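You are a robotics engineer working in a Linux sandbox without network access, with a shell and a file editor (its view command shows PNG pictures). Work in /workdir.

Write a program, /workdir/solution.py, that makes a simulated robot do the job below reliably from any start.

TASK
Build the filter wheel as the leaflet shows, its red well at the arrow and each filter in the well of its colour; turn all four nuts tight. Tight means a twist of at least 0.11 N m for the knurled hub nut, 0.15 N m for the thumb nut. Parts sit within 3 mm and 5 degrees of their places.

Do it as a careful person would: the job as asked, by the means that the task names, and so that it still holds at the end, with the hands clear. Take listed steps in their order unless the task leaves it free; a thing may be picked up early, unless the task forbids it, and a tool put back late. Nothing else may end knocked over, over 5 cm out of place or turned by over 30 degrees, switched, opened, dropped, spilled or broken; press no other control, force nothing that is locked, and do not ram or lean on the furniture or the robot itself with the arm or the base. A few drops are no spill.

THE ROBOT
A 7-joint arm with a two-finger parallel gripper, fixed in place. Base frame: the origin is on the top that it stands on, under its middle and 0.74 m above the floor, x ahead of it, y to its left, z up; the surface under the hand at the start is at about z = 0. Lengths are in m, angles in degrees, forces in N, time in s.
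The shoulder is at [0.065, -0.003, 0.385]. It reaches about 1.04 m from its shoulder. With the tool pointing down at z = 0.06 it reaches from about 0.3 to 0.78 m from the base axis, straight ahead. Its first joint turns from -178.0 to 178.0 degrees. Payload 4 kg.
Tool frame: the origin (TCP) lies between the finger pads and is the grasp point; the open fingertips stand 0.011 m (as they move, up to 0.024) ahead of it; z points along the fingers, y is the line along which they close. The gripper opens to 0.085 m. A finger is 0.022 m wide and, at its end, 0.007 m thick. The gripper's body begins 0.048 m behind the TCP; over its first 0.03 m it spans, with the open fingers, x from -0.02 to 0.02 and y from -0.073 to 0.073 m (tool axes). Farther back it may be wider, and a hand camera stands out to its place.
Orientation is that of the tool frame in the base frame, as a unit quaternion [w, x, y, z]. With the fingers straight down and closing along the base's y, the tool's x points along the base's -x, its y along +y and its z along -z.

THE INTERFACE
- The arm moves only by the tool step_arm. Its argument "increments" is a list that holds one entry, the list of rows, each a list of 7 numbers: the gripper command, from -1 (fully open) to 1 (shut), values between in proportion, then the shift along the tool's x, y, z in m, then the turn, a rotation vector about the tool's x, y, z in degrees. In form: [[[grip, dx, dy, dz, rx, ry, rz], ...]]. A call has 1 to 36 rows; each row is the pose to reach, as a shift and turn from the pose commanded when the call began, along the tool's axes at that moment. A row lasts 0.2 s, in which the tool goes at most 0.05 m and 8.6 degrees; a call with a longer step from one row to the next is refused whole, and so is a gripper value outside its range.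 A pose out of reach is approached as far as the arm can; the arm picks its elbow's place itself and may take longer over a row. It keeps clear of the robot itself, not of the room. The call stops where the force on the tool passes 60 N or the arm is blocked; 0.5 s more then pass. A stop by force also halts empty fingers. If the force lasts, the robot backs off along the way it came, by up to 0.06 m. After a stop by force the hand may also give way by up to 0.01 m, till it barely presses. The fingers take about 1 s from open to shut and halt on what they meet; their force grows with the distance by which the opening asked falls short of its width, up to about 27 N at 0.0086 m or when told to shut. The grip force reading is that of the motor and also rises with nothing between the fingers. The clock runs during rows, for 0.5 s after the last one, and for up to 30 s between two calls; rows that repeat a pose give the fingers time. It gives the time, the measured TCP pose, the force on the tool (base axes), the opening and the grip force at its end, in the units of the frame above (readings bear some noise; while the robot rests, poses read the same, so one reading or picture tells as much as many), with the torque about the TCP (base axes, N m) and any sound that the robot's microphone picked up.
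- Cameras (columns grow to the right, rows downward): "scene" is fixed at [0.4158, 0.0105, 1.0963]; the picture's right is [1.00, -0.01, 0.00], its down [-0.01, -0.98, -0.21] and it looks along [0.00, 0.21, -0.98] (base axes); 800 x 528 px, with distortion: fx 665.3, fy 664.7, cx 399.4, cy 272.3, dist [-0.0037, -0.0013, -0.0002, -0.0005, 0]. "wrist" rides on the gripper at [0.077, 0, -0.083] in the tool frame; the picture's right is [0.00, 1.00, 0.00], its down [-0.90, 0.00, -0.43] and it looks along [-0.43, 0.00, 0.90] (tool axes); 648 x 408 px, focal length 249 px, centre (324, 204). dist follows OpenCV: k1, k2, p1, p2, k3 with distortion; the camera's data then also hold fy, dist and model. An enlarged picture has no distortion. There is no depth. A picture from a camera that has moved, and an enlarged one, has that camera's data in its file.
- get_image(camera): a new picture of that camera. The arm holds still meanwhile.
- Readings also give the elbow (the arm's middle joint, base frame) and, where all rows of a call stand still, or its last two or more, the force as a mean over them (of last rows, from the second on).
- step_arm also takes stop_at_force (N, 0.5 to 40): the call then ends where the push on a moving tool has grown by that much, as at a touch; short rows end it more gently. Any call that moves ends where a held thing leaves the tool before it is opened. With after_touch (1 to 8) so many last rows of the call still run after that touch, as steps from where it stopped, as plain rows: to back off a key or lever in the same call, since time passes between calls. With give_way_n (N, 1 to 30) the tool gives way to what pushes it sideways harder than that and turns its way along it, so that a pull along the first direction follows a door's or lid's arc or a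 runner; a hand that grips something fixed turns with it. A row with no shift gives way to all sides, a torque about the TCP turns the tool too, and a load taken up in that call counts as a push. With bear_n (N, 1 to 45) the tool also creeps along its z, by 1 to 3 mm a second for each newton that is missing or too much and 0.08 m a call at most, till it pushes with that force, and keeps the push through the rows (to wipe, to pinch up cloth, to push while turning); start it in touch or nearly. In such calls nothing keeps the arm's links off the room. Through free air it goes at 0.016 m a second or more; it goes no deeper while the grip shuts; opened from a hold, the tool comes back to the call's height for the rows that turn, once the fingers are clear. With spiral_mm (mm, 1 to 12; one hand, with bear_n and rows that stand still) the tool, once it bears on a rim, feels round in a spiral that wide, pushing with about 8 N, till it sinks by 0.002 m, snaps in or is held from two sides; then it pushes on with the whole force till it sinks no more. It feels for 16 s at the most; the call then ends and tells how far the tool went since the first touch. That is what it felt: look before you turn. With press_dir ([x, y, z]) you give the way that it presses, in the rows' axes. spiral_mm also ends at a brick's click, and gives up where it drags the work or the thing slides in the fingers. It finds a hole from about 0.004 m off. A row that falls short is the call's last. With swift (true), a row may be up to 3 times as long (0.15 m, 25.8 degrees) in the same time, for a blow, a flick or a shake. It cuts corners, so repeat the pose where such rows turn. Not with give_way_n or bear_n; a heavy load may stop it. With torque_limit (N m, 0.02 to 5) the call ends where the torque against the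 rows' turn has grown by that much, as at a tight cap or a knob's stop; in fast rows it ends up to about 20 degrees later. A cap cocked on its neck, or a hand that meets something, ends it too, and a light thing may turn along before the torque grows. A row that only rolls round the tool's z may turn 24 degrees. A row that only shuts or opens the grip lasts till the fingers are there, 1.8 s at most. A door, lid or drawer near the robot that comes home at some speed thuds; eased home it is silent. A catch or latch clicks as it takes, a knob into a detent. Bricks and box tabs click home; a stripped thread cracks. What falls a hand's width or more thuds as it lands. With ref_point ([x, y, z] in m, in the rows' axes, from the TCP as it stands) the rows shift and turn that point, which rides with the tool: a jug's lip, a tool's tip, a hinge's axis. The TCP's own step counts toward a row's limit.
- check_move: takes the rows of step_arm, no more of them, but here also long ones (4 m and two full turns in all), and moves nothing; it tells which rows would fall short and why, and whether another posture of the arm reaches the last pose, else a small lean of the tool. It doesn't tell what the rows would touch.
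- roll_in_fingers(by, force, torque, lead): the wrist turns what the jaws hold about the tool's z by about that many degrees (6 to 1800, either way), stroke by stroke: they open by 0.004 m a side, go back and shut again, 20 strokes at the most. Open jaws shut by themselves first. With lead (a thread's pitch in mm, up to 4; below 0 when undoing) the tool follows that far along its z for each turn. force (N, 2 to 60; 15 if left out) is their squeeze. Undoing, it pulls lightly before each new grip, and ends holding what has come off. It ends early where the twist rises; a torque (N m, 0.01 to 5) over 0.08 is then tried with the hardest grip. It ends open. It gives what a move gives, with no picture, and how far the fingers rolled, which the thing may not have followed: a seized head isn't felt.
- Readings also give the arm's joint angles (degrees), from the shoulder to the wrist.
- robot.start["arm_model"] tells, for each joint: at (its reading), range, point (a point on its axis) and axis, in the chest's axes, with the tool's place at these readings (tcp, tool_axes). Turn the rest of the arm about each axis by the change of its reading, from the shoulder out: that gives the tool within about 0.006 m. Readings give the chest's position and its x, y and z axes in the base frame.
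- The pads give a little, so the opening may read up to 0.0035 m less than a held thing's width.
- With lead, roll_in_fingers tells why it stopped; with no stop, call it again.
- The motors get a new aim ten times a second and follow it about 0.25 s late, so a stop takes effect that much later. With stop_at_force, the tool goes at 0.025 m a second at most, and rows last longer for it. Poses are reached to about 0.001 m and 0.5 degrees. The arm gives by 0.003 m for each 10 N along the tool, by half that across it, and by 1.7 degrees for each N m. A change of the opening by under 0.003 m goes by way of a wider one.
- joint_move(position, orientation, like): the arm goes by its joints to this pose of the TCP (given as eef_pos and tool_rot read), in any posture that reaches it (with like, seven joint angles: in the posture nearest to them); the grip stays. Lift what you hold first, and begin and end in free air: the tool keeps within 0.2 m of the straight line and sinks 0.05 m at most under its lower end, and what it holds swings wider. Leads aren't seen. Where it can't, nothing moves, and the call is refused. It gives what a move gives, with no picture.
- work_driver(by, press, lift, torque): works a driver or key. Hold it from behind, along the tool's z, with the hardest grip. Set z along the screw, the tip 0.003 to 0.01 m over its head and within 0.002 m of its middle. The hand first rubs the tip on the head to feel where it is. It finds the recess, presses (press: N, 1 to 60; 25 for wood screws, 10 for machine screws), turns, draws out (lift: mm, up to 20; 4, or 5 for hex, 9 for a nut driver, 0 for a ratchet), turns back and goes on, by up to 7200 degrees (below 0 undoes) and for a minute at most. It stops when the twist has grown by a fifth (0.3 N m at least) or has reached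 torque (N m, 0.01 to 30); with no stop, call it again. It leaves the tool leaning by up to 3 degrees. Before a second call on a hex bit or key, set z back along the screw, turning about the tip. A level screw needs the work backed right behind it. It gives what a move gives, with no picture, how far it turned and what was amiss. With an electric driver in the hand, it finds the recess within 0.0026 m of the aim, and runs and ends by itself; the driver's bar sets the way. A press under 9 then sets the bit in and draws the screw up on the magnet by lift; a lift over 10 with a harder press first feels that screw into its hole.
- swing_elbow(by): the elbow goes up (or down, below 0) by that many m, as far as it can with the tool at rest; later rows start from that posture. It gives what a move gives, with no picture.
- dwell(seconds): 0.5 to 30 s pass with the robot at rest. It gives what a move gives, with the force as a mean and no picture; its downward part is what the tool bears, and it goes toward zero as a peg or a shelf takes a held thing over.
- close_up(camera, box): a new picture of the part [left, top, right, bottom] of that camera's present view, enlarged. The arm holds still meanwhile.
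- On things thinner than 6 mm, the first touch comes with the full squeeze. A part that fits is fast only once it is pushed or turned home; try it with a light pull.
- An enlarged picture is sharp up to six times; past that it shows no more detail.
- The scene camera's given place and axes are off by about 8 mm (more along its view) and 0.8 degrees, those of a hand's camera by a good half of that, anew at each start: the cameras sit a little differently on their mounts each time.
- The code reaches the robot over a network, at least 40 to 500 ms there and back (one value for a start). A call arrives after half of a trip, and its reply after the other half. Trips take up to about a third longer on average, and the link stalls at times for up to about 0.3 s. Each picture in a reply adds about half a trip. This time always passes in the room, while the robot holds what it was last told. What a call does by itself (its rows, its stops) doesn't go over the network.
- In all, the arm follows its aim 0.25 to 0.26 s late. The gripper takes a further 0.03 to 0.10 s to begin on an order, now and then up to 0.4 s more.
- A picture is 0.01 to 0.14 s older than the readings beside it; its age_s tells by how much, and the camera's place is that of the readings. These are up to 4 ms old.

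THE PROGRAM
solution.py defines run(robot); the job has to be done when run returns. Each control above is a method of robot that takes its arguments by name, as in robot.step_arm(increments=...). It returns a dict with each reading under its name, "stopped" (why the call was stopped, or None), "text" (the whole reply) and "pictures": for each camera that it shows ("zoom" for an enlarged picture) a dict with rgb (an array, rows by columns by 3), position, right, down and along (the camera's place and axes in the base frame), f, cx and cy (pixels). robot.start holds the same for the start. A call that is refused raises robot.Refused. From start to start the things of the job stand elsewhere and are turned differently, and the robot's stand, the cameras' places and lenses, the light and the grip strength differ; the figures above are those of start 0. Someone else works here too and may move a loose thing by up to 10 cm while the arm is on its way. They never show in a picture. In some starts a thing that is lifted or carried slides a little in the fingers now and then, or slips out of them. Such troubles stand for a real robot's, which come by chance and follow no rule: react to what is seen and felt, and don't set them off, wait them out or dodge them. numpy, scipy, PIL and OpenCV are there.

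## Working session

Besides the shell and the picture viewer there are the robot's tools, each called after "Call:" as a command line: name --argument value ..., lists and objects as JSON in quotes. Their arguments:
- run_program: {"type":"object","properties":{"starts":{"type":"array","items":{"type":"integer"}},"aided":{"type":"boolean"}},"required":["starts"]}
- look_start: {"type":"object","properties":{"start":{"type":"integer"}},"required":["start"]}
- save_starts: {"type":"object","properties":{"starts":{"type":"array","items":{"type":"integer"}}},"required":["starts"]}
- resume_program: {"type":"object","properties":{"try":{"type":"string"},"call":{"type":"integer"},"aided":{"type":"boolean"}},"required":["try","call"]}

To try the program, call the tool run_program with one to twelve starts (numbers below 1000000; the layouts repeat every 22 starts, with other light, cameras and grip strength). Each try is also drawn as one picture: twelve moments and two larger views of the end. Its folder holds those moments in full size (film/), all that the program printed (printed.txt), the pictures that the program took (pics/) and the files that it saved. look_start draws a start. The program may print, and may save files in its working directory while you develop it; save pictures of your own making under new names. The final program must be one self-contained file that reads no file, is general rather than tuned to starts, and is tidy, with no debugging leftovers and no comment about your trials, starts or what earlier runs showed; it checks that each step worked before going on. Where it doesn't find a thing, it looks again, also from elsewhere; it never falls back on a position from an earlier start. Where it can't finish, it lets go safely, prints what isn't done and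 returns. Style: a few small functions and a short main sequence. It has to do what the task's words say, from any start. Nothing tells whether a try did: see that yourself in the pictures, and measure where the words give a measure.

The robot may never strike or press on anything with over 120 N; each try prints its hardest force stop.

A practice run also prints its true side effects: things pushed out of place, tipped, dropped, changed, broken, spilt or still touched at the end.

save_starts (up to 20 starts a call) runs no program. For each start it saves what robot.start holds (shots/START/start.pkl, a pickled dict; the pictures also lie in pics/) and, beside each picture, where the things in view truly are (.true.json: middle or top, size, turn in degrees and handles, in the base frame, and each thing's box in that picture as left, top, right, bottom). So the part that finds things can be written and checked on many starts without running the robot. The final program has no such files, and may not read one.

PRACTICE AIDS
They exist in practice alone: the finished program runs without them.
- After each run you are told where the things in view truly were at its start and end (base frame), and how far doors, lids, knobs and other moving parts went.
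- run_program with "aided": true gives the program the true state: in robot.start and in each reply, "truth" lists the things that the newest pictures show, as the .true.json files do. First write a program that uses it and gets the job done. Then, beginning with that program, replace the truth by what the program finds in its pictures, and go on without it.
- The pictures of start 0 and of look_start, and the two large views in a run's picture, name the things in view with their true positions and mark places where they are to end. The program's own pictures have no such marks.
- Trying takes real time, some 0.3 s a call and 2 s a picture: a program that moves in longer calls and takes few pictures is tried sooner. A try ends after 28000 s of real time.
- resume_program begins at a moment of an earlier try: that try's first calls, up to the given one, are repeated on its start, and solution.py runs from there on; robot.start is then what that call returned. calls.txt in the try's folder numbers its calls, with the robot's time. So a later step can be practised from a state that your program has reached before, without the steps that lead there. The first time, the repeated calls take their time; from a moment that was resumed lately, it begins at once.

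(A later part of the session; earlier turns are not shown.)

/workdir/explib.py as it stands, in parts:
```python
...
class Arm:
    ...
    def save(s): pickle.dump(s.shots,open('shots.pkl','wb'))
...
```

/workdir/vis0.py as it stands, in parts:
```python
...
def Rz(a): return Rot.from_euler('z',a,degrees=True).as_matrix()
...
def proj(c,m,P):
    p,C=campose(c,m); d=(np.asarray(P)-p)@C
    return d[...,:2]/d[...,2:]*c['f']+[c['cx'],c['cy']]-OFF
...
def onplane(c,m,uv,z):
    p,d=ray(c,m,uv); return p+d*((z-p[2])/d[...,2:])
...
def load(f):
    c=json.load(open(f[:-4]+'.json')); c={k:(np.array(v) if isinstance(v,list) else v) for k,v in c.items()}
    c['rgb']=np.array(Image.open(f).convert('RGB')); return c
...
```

View /workdir/start0/pics/000_scene.png

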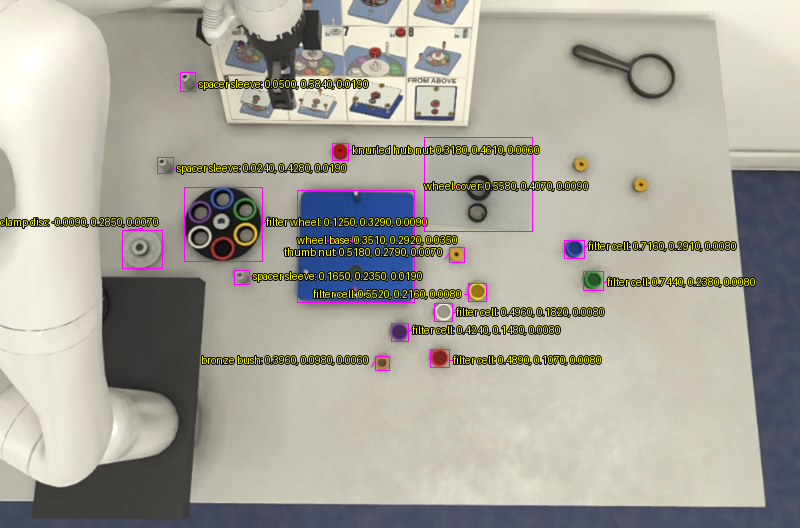

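```bash
cd /workdir; ls shots/1 shots/1/pics; python3 -c "
from PIL import Image
import pickle
for part,(a,b) in enumerate([(0,12),(12,22)]):
    im=Image.new('RGB',(1800,396*4))
    for i in range(a,b):
        s=pickle.load(open(f'shots/{i}/start.pkl','rb'))
        im.paste(Image.fromarray(s['pictures']['scene']['rgb']).resize((600,396),Image.LANCZOS),((i-a)%3*600,(i-a)//3*396))
    im.save(f'v/m{part}.png')
"
```

```text
shots/1:
pics
start.pkl

shots/1/pics:
000_scene.json
000_scene.png
000_scene.true.json
000_wrist.json
000_wrist.png
000_wrist.true.json
```

View /workdir/v/m0.png

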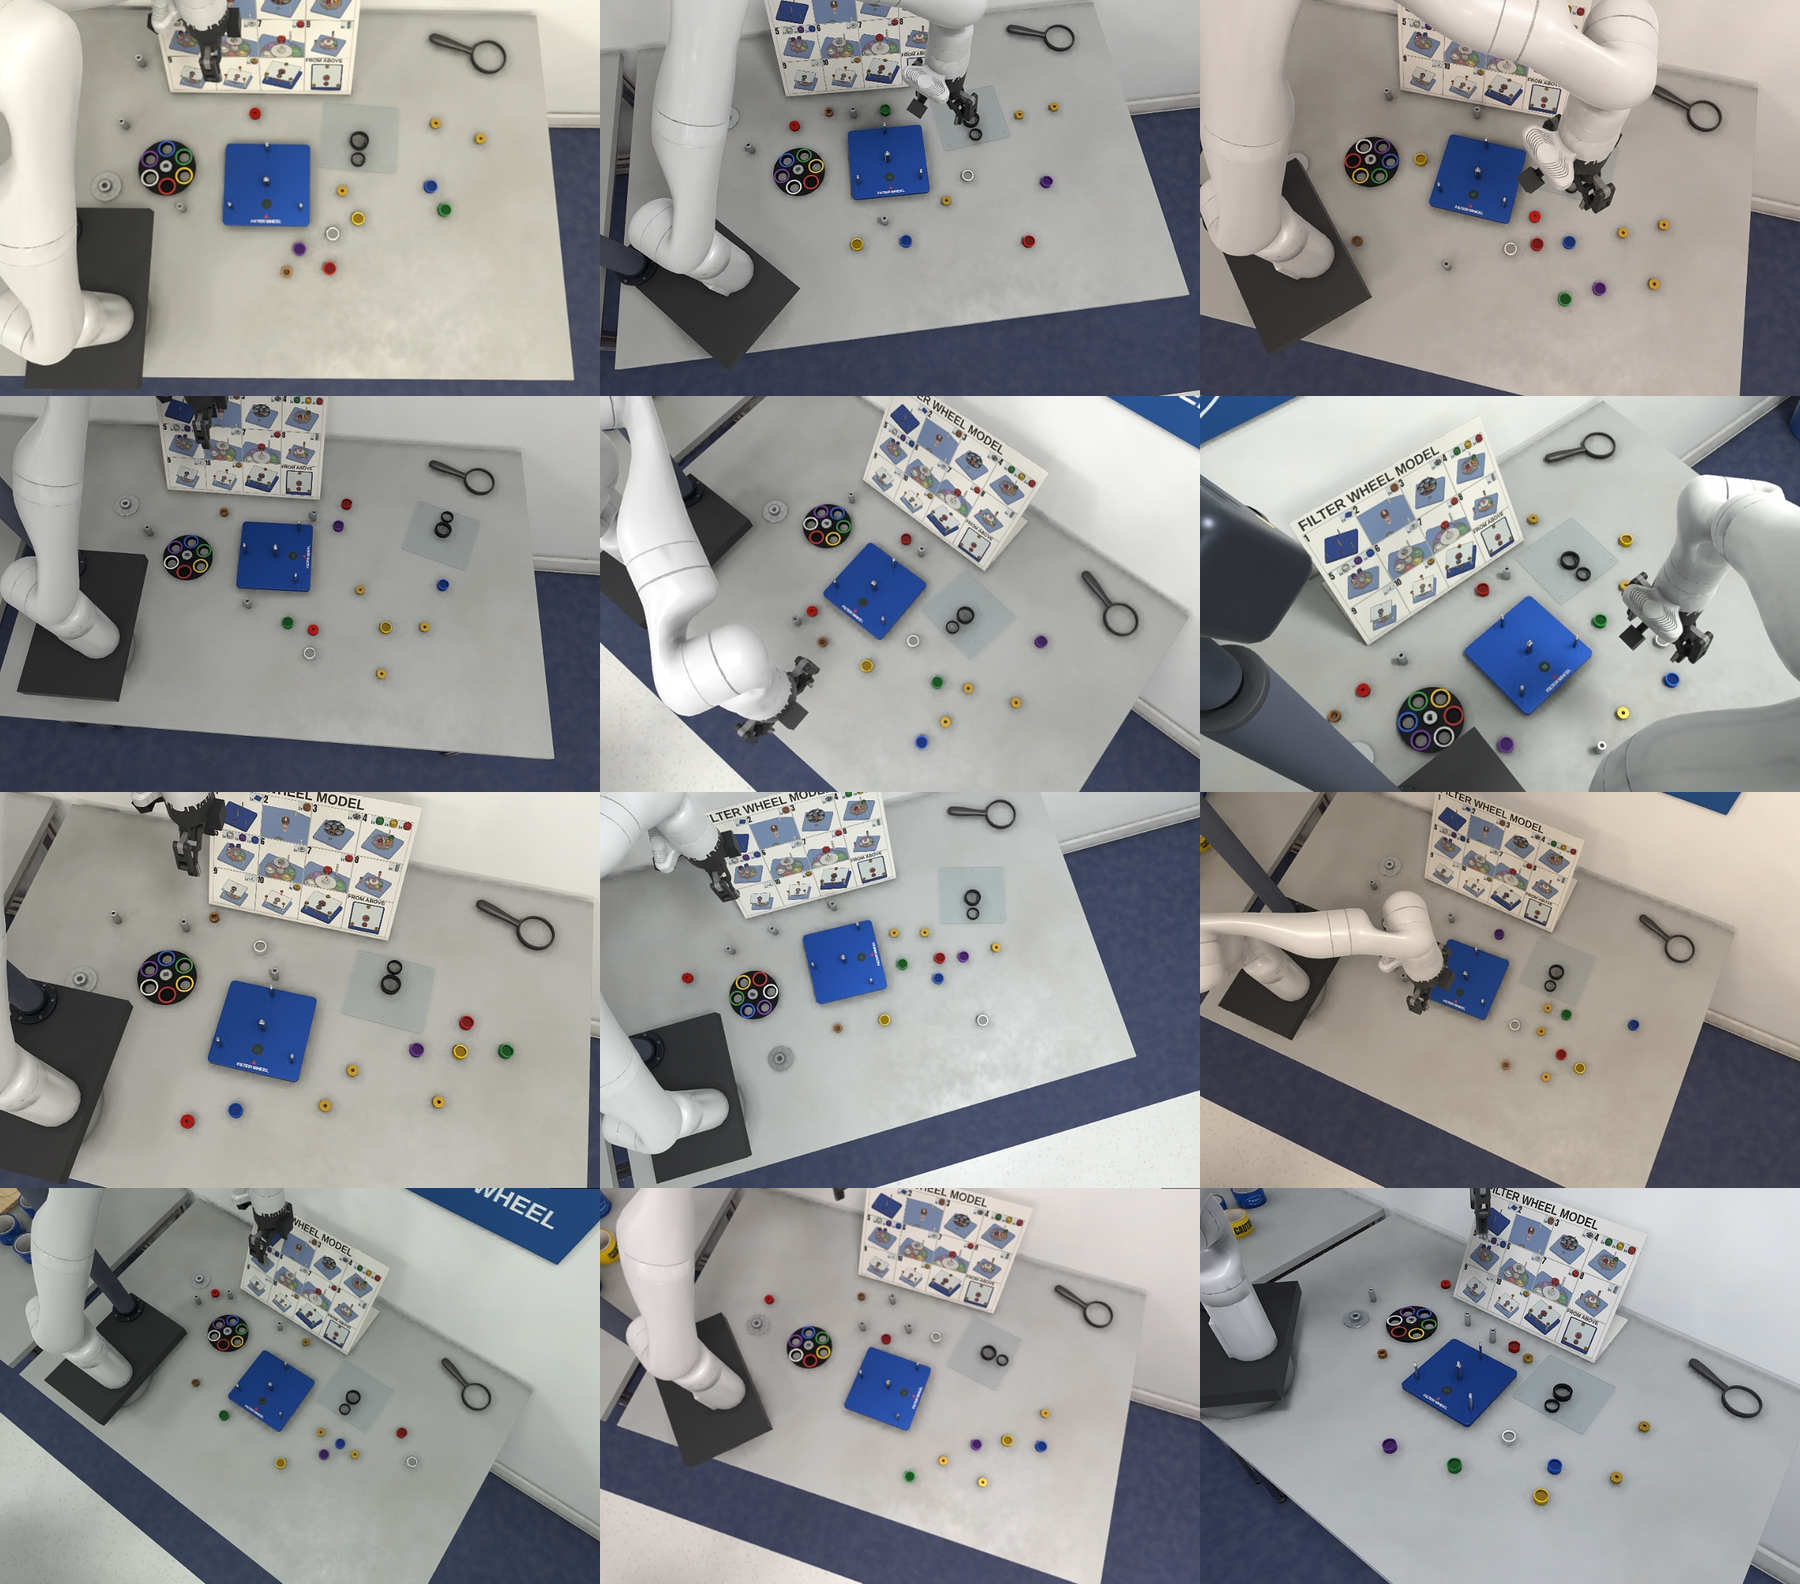

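View /workdir/v/m1.png

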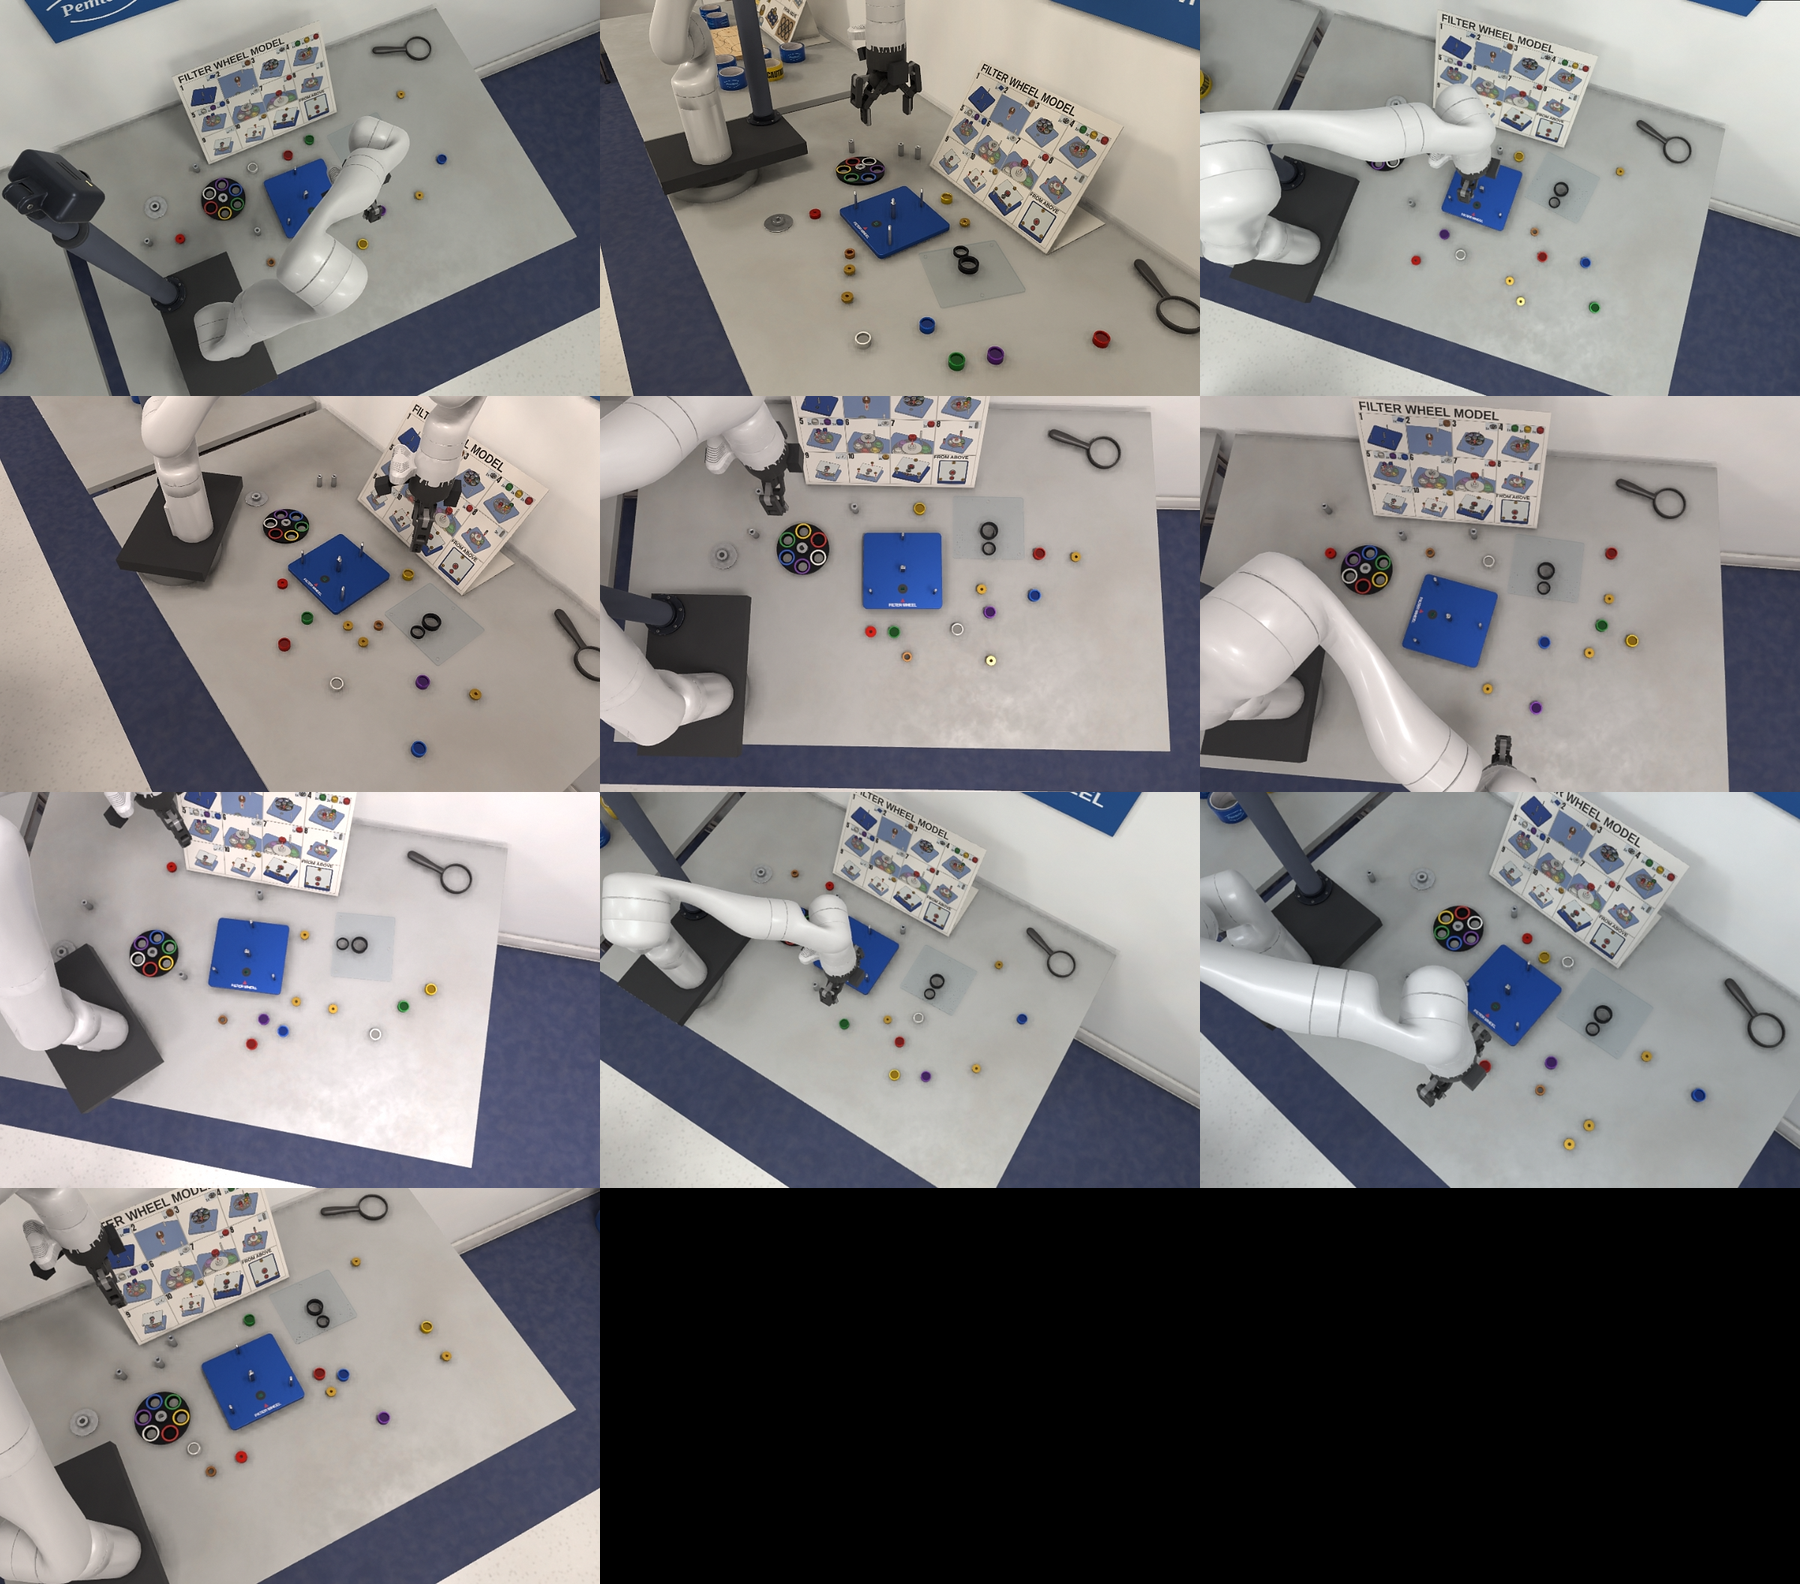

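```bash
cd /workdir; python3 -c "
import pickle,glob,numpy as np
from PIL import Image
L=[]
for f in sorted(glob.glob('runs/00[89]_*/shots.pkl'))[::3]:
    S=pickle.load(open(f,'rb')); L+=[s['rgb'] for s in S if s['tag']=='near']
print(len(L))
W,H=270,170;cols=7
im=Image.new('RGB',(W*cols,H*((len(L)+cols-1)//cols)))
for i,s in enumerate(L): im.paste(Image.fromarray(s).resize((W,H),Image.LANCZOS),((i%cols)*W,(i//cols)*H))
im.save('v/a.png')
s=S[12]; print({k:v for k,v in s.items() if k not in('rgb','truth')}); print(S[0]['all'][:3]); print({k:v for k,v in S[0].items() if k not in('rgb','truth','all')})
"
```

```text
48
{'position': array([0.4396, 0.2332, 0.2695]), 'right': array([-9.894e-01,  1.456e-01, -3.000e-04]), 'down': array([0.1313, 0.8933, 0.43  ]), 'along': array([ 0.0629,  0.4254, -0.9029]), 'f': 368.6, 'cx': 324.0, 'cy': 301.6, 'age_s': 0.109, 'tag': 'cal', 'eef': [0.4515, 0.3102, 0.1865], 'rot': [0.001, -0.653, 0.757, -0.001], 'J': [73.8, 54.6, 64.7, 94.6, -53.2, 66.8, -93.7], 'width': 0.0851}
[{'name': 'wheel base', 'centre': [0.45, 0.291, 0.035], 'size': [0.19, 0.187, 0.069], 'yaw': 0.0, 'tilt': 0, 'foot_top_z': [0.0, 0.069]}, {'name': 'bronze bush', 'centre': [0.653, 0.161, 0.006], 'size': [0.022, 0.021, 0.012], 'yaw': 94.0, 'tilt': 0, 'foot_top_z': [0.0, 0.012]}, {'name': 'filter wheel', 'centre': [0.239, 0.348, 0.009], 'size': [0.128, 0.128, 0.018], 'yaw': -152.0, 'tilt': 0, 'foot_top_z': [0.0, 0.018]}]
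{'position': array([0.6806, 0.023 , 1.1334]), 'right': array([0.69  , 0.7238, 0.    ]), 'down': array([ 0.6915, -0.6593, -0.2952]), 'along': array([-0.2137,  0.2037, -0.9554]), 'f': 1682.5, 'cx': 1059.5, 'cy': 721.3, 'age_s': 0.11, 'tag': 'tile', 'eef': [0.2565, 0.3759, 0.3168], 'rot': [0.0, 0.0, 1.0, 0.0], 'J': [57.7, 21.0, -6.3, 98.0, 2.6, 61.1, 115.2], 'width': 0.0851}
```

View /workdir/v/a.png

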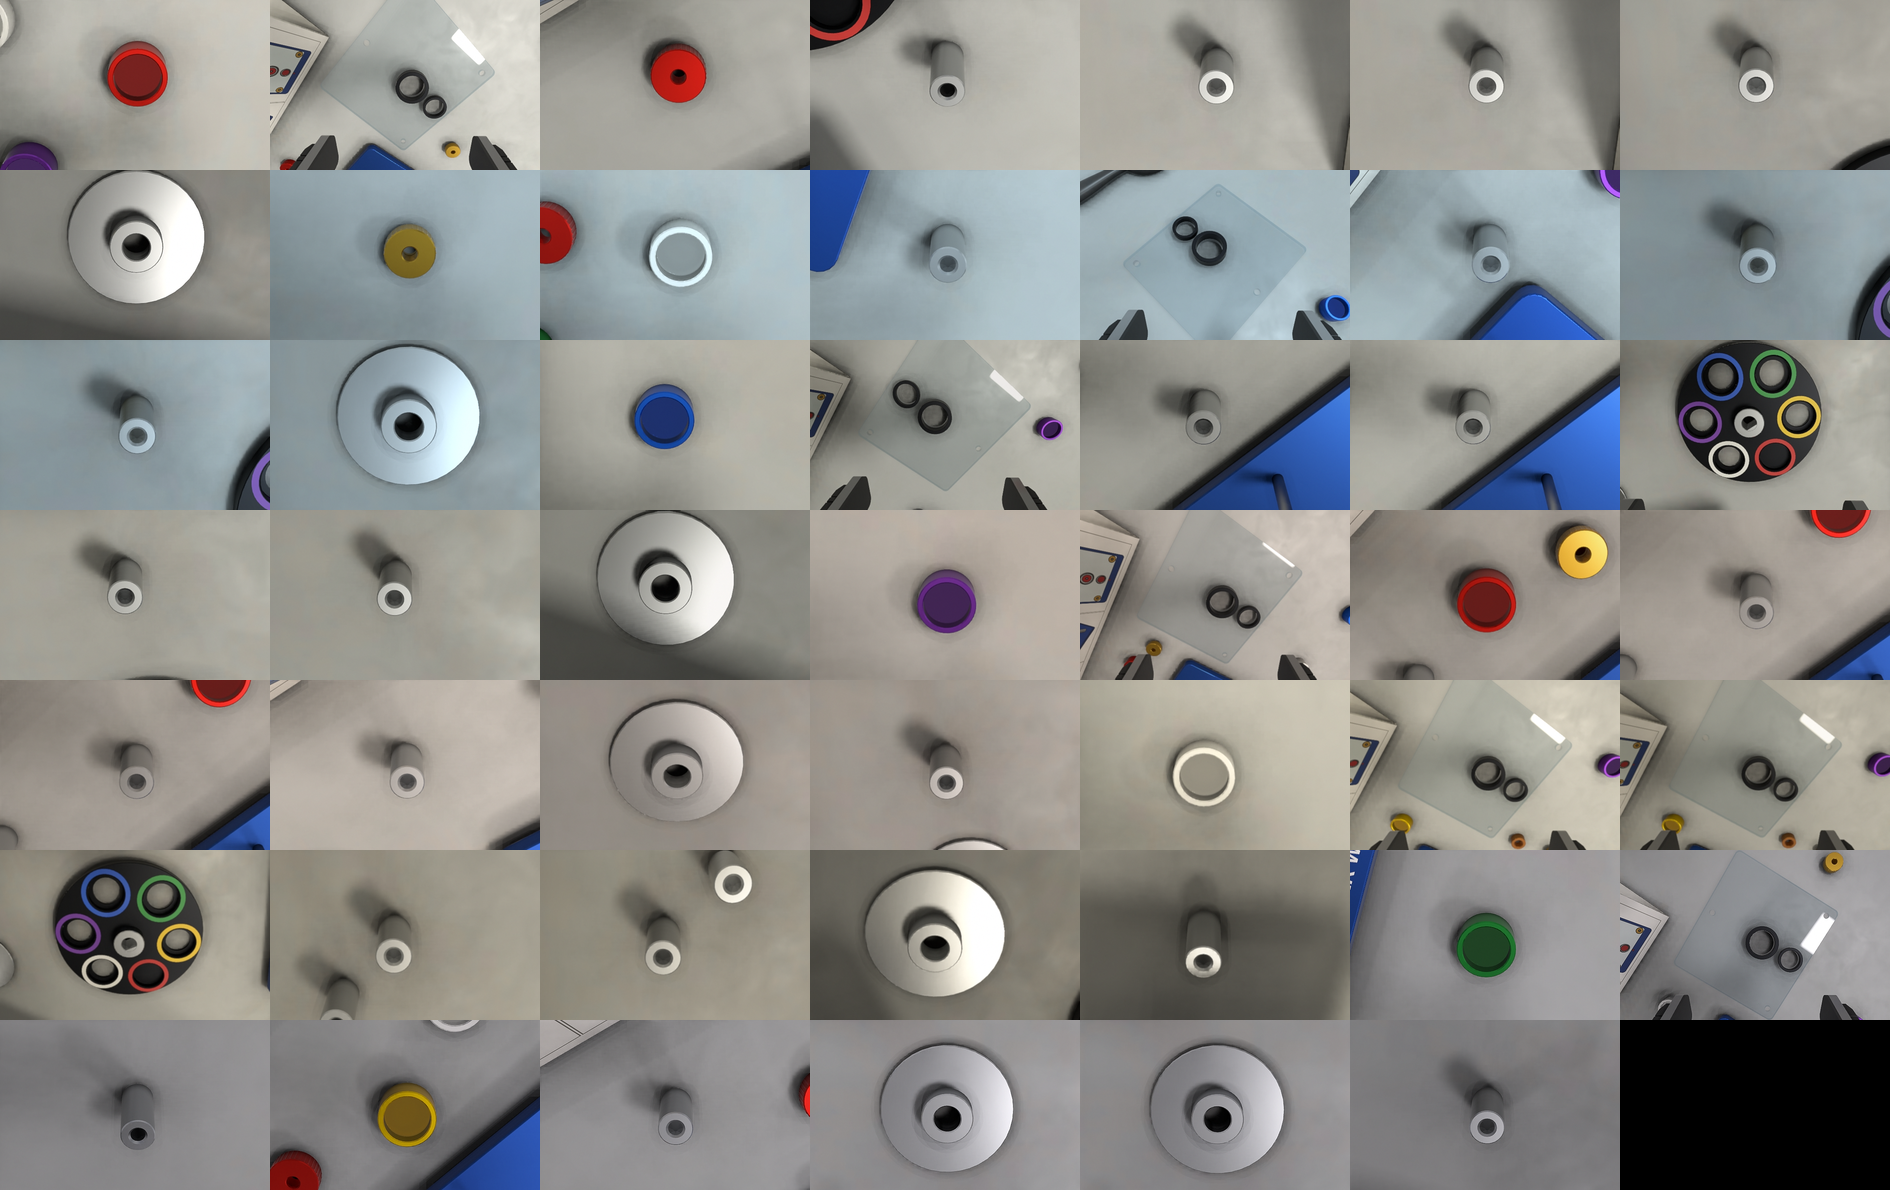

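```bash
cd /workdir; python3 -c "
import pickle,numpy as np
from PIL import Image
im=Image.new('RGB',(1800,900))
for k,(i,box) in enumerate([(13,(400,60,740,400)),(14,(260,0,600,340))]):
    s=pickle.load(open(f'shots/{i}/start.pkl','rb'))['pictures']['scene']
    print({k:v for k,v in s.items() if k!='rgb'},s['rgb'].shape)
    im.paste(Image.fromarray(s['rgb']).crop(box).resize((900,900),Image.LANCZOS),(k*900,0))
im.save('v/a.png')
"
```

```text
{'position': array([ 1.2065, -0.1659,  0.7463]), 'right': array([0.5131, 0.8583, 0.    ]), 'down': array([ 0.5188, -0.3101, -0.7967]), 'along': array([-0.6838,  0.4088, -0.6044]), 'f': 687.9, 'cx': 399.4, 'cy': 272.3, 'fy': 687.3, 'dist': array([-0.0037, -0.0013, -0.0002, -0.0005,  0.    ]), 'model': 'radial', 'age_s': 0.031} (528, 800, 3)
{'position': array([0.5705, 0.0563, 1.1273]), 'right': array([0.9499, 0.3126, 0.    ]), 'down': array([ 0.3057, -0.9289, -0.2091]), 'along': array([-0.0654,  0.1986, -0.9779]), 'f': 530.5, 'cx': 399.4, 'cy': 272.3, 'fy': 530.0, 'dist': array([-0.0037, -0.0013, -0.0002, -0.0005,  0.    ]), 'model': 'radial', 'age_s': 0.039} (528, 800, 3)
```

View /workdir/v/a.png

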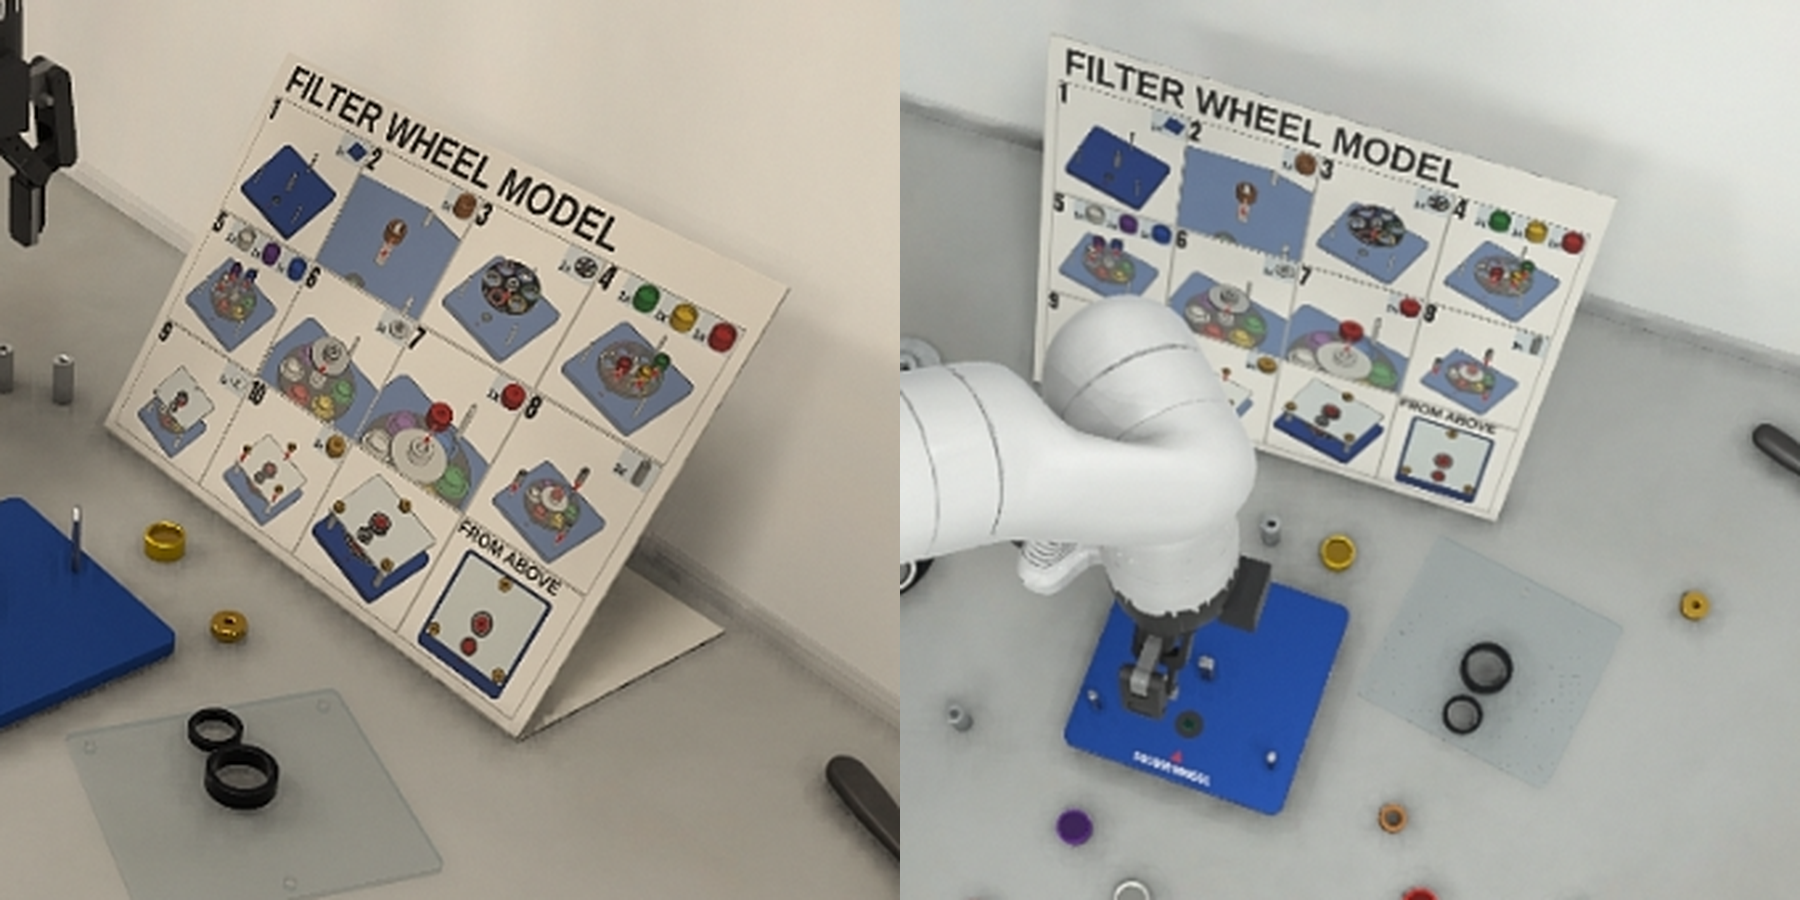

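```bash
cd /workdir; cat > t8.py <<'E'
from vis0 import *
import json
for i,box,pts in [(13,(400,60),[(104,427),(518,737),(790,289),(288,55)]),(14,(260,0),[(1035-900,385),(1497-900,521),(1616-900,199),(1051-900,33)])]:
    c=pickle.load(open(f'shots/{i}/start.pkl','rb'))['pictures']['scene']
    uv=np.array(pts)*340/900+box-0.5
    def model(x):
        X,Y,yaw,w,l,lean=x
        P=np.array([[-w/2,0,0.004],[w/2,0,0.004],[w/2,l*np.sin(lean),0.004+l*np.cos(lean)],[-w/2,l*np.sin(lean),0.004+l*np.cos(lean)]])
        return P@Rz(yaw).T+[X,Y,0]
    r=least_squares(lambda x:(proj(c,np.zeros(6),model(x))-uv).ravel(),[.4,.5,0,.4,.3,.5])
    print(r.x,np.degrees(r.x[5]),r.fun)
    print([t for t in json.load(open(f'shots/{i}/pics/000_scene.true.json')) if 'base' in t['name']] )
    if i==13: print(onplane(c,np.zeros(6),np.array([725,631])*340/900+box,0.003))
E
python3 t8.py
```

```text
[0.4696 0.5017 3.5947 0.4118 0.2965 0.5358] 30.698405567000343 [-0.252   0.1484  0.2346 -0.0901 -0.2323  0.2036  0.2566 -0.2922]Traceback (most recent call last):
  File "/workdir/t8.py", line 12, in <module>
    print([t for t in json.load(open(f'shots/{i}/pics/000_scene.true.json')) if 'base' in t['name']] )
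                                                                                          ~^^^^^^^^
TypeError: string indices must be integers, not 'str'
```

```bash
cd /workdir; sed -i '/true.json/d' t8.py; python3 t8.py; head -c 600 shots/13/pics/000_scene.true.json
```

```text
[0.4696 0.5017 3.5947 0.4118 0.2965 0.5358] 30.698405567000343 [-0.252   0.1484  0.2346 -0.0901 -0.2323  0.2036  0.2566 -0.2922]
[0.6698 0.7    0.003 ]
[0.4179 0.5055 0.2295 0.4135 0.2955 0.5368] 30.754621569508586 [ 0.2796 -0.814  -0.0686  0.8611  0.0361 -0.6724 -0.2088  0.6365]
{"time_s": 0.0, "things": [{"name": "wheel base", "centre": [0.4, 0.301, 0.035], "size": [0.19, 0.187, 0.069], "yaw": 1.0, "tilt": 0, "foot_top_z": [0.0, 0.069], "box": [319, 248, 466, 345]}, {"name": "bronze bush", "centre": [0.448, 0.164, 0.006], "size": [0.022, 0.021, 0.012], "yaw": 11.0, "tilt": 0, "foot_top_z": [0.0, 0.012], "box": [326, 331, 340, 346]}, {"name": "filter wheel", "centre": [0.171, 0.336, 0.009], "size": [0.128, 0.128, 0.018], "yaw": -90.0, "tilt": 0, "foot_top_z": [0.0, 0.018], "box": [314, 209, 380, 247]}, {"name": "filter cell", "centre": [0.882, 0.44, 0.008], "size": [0
```

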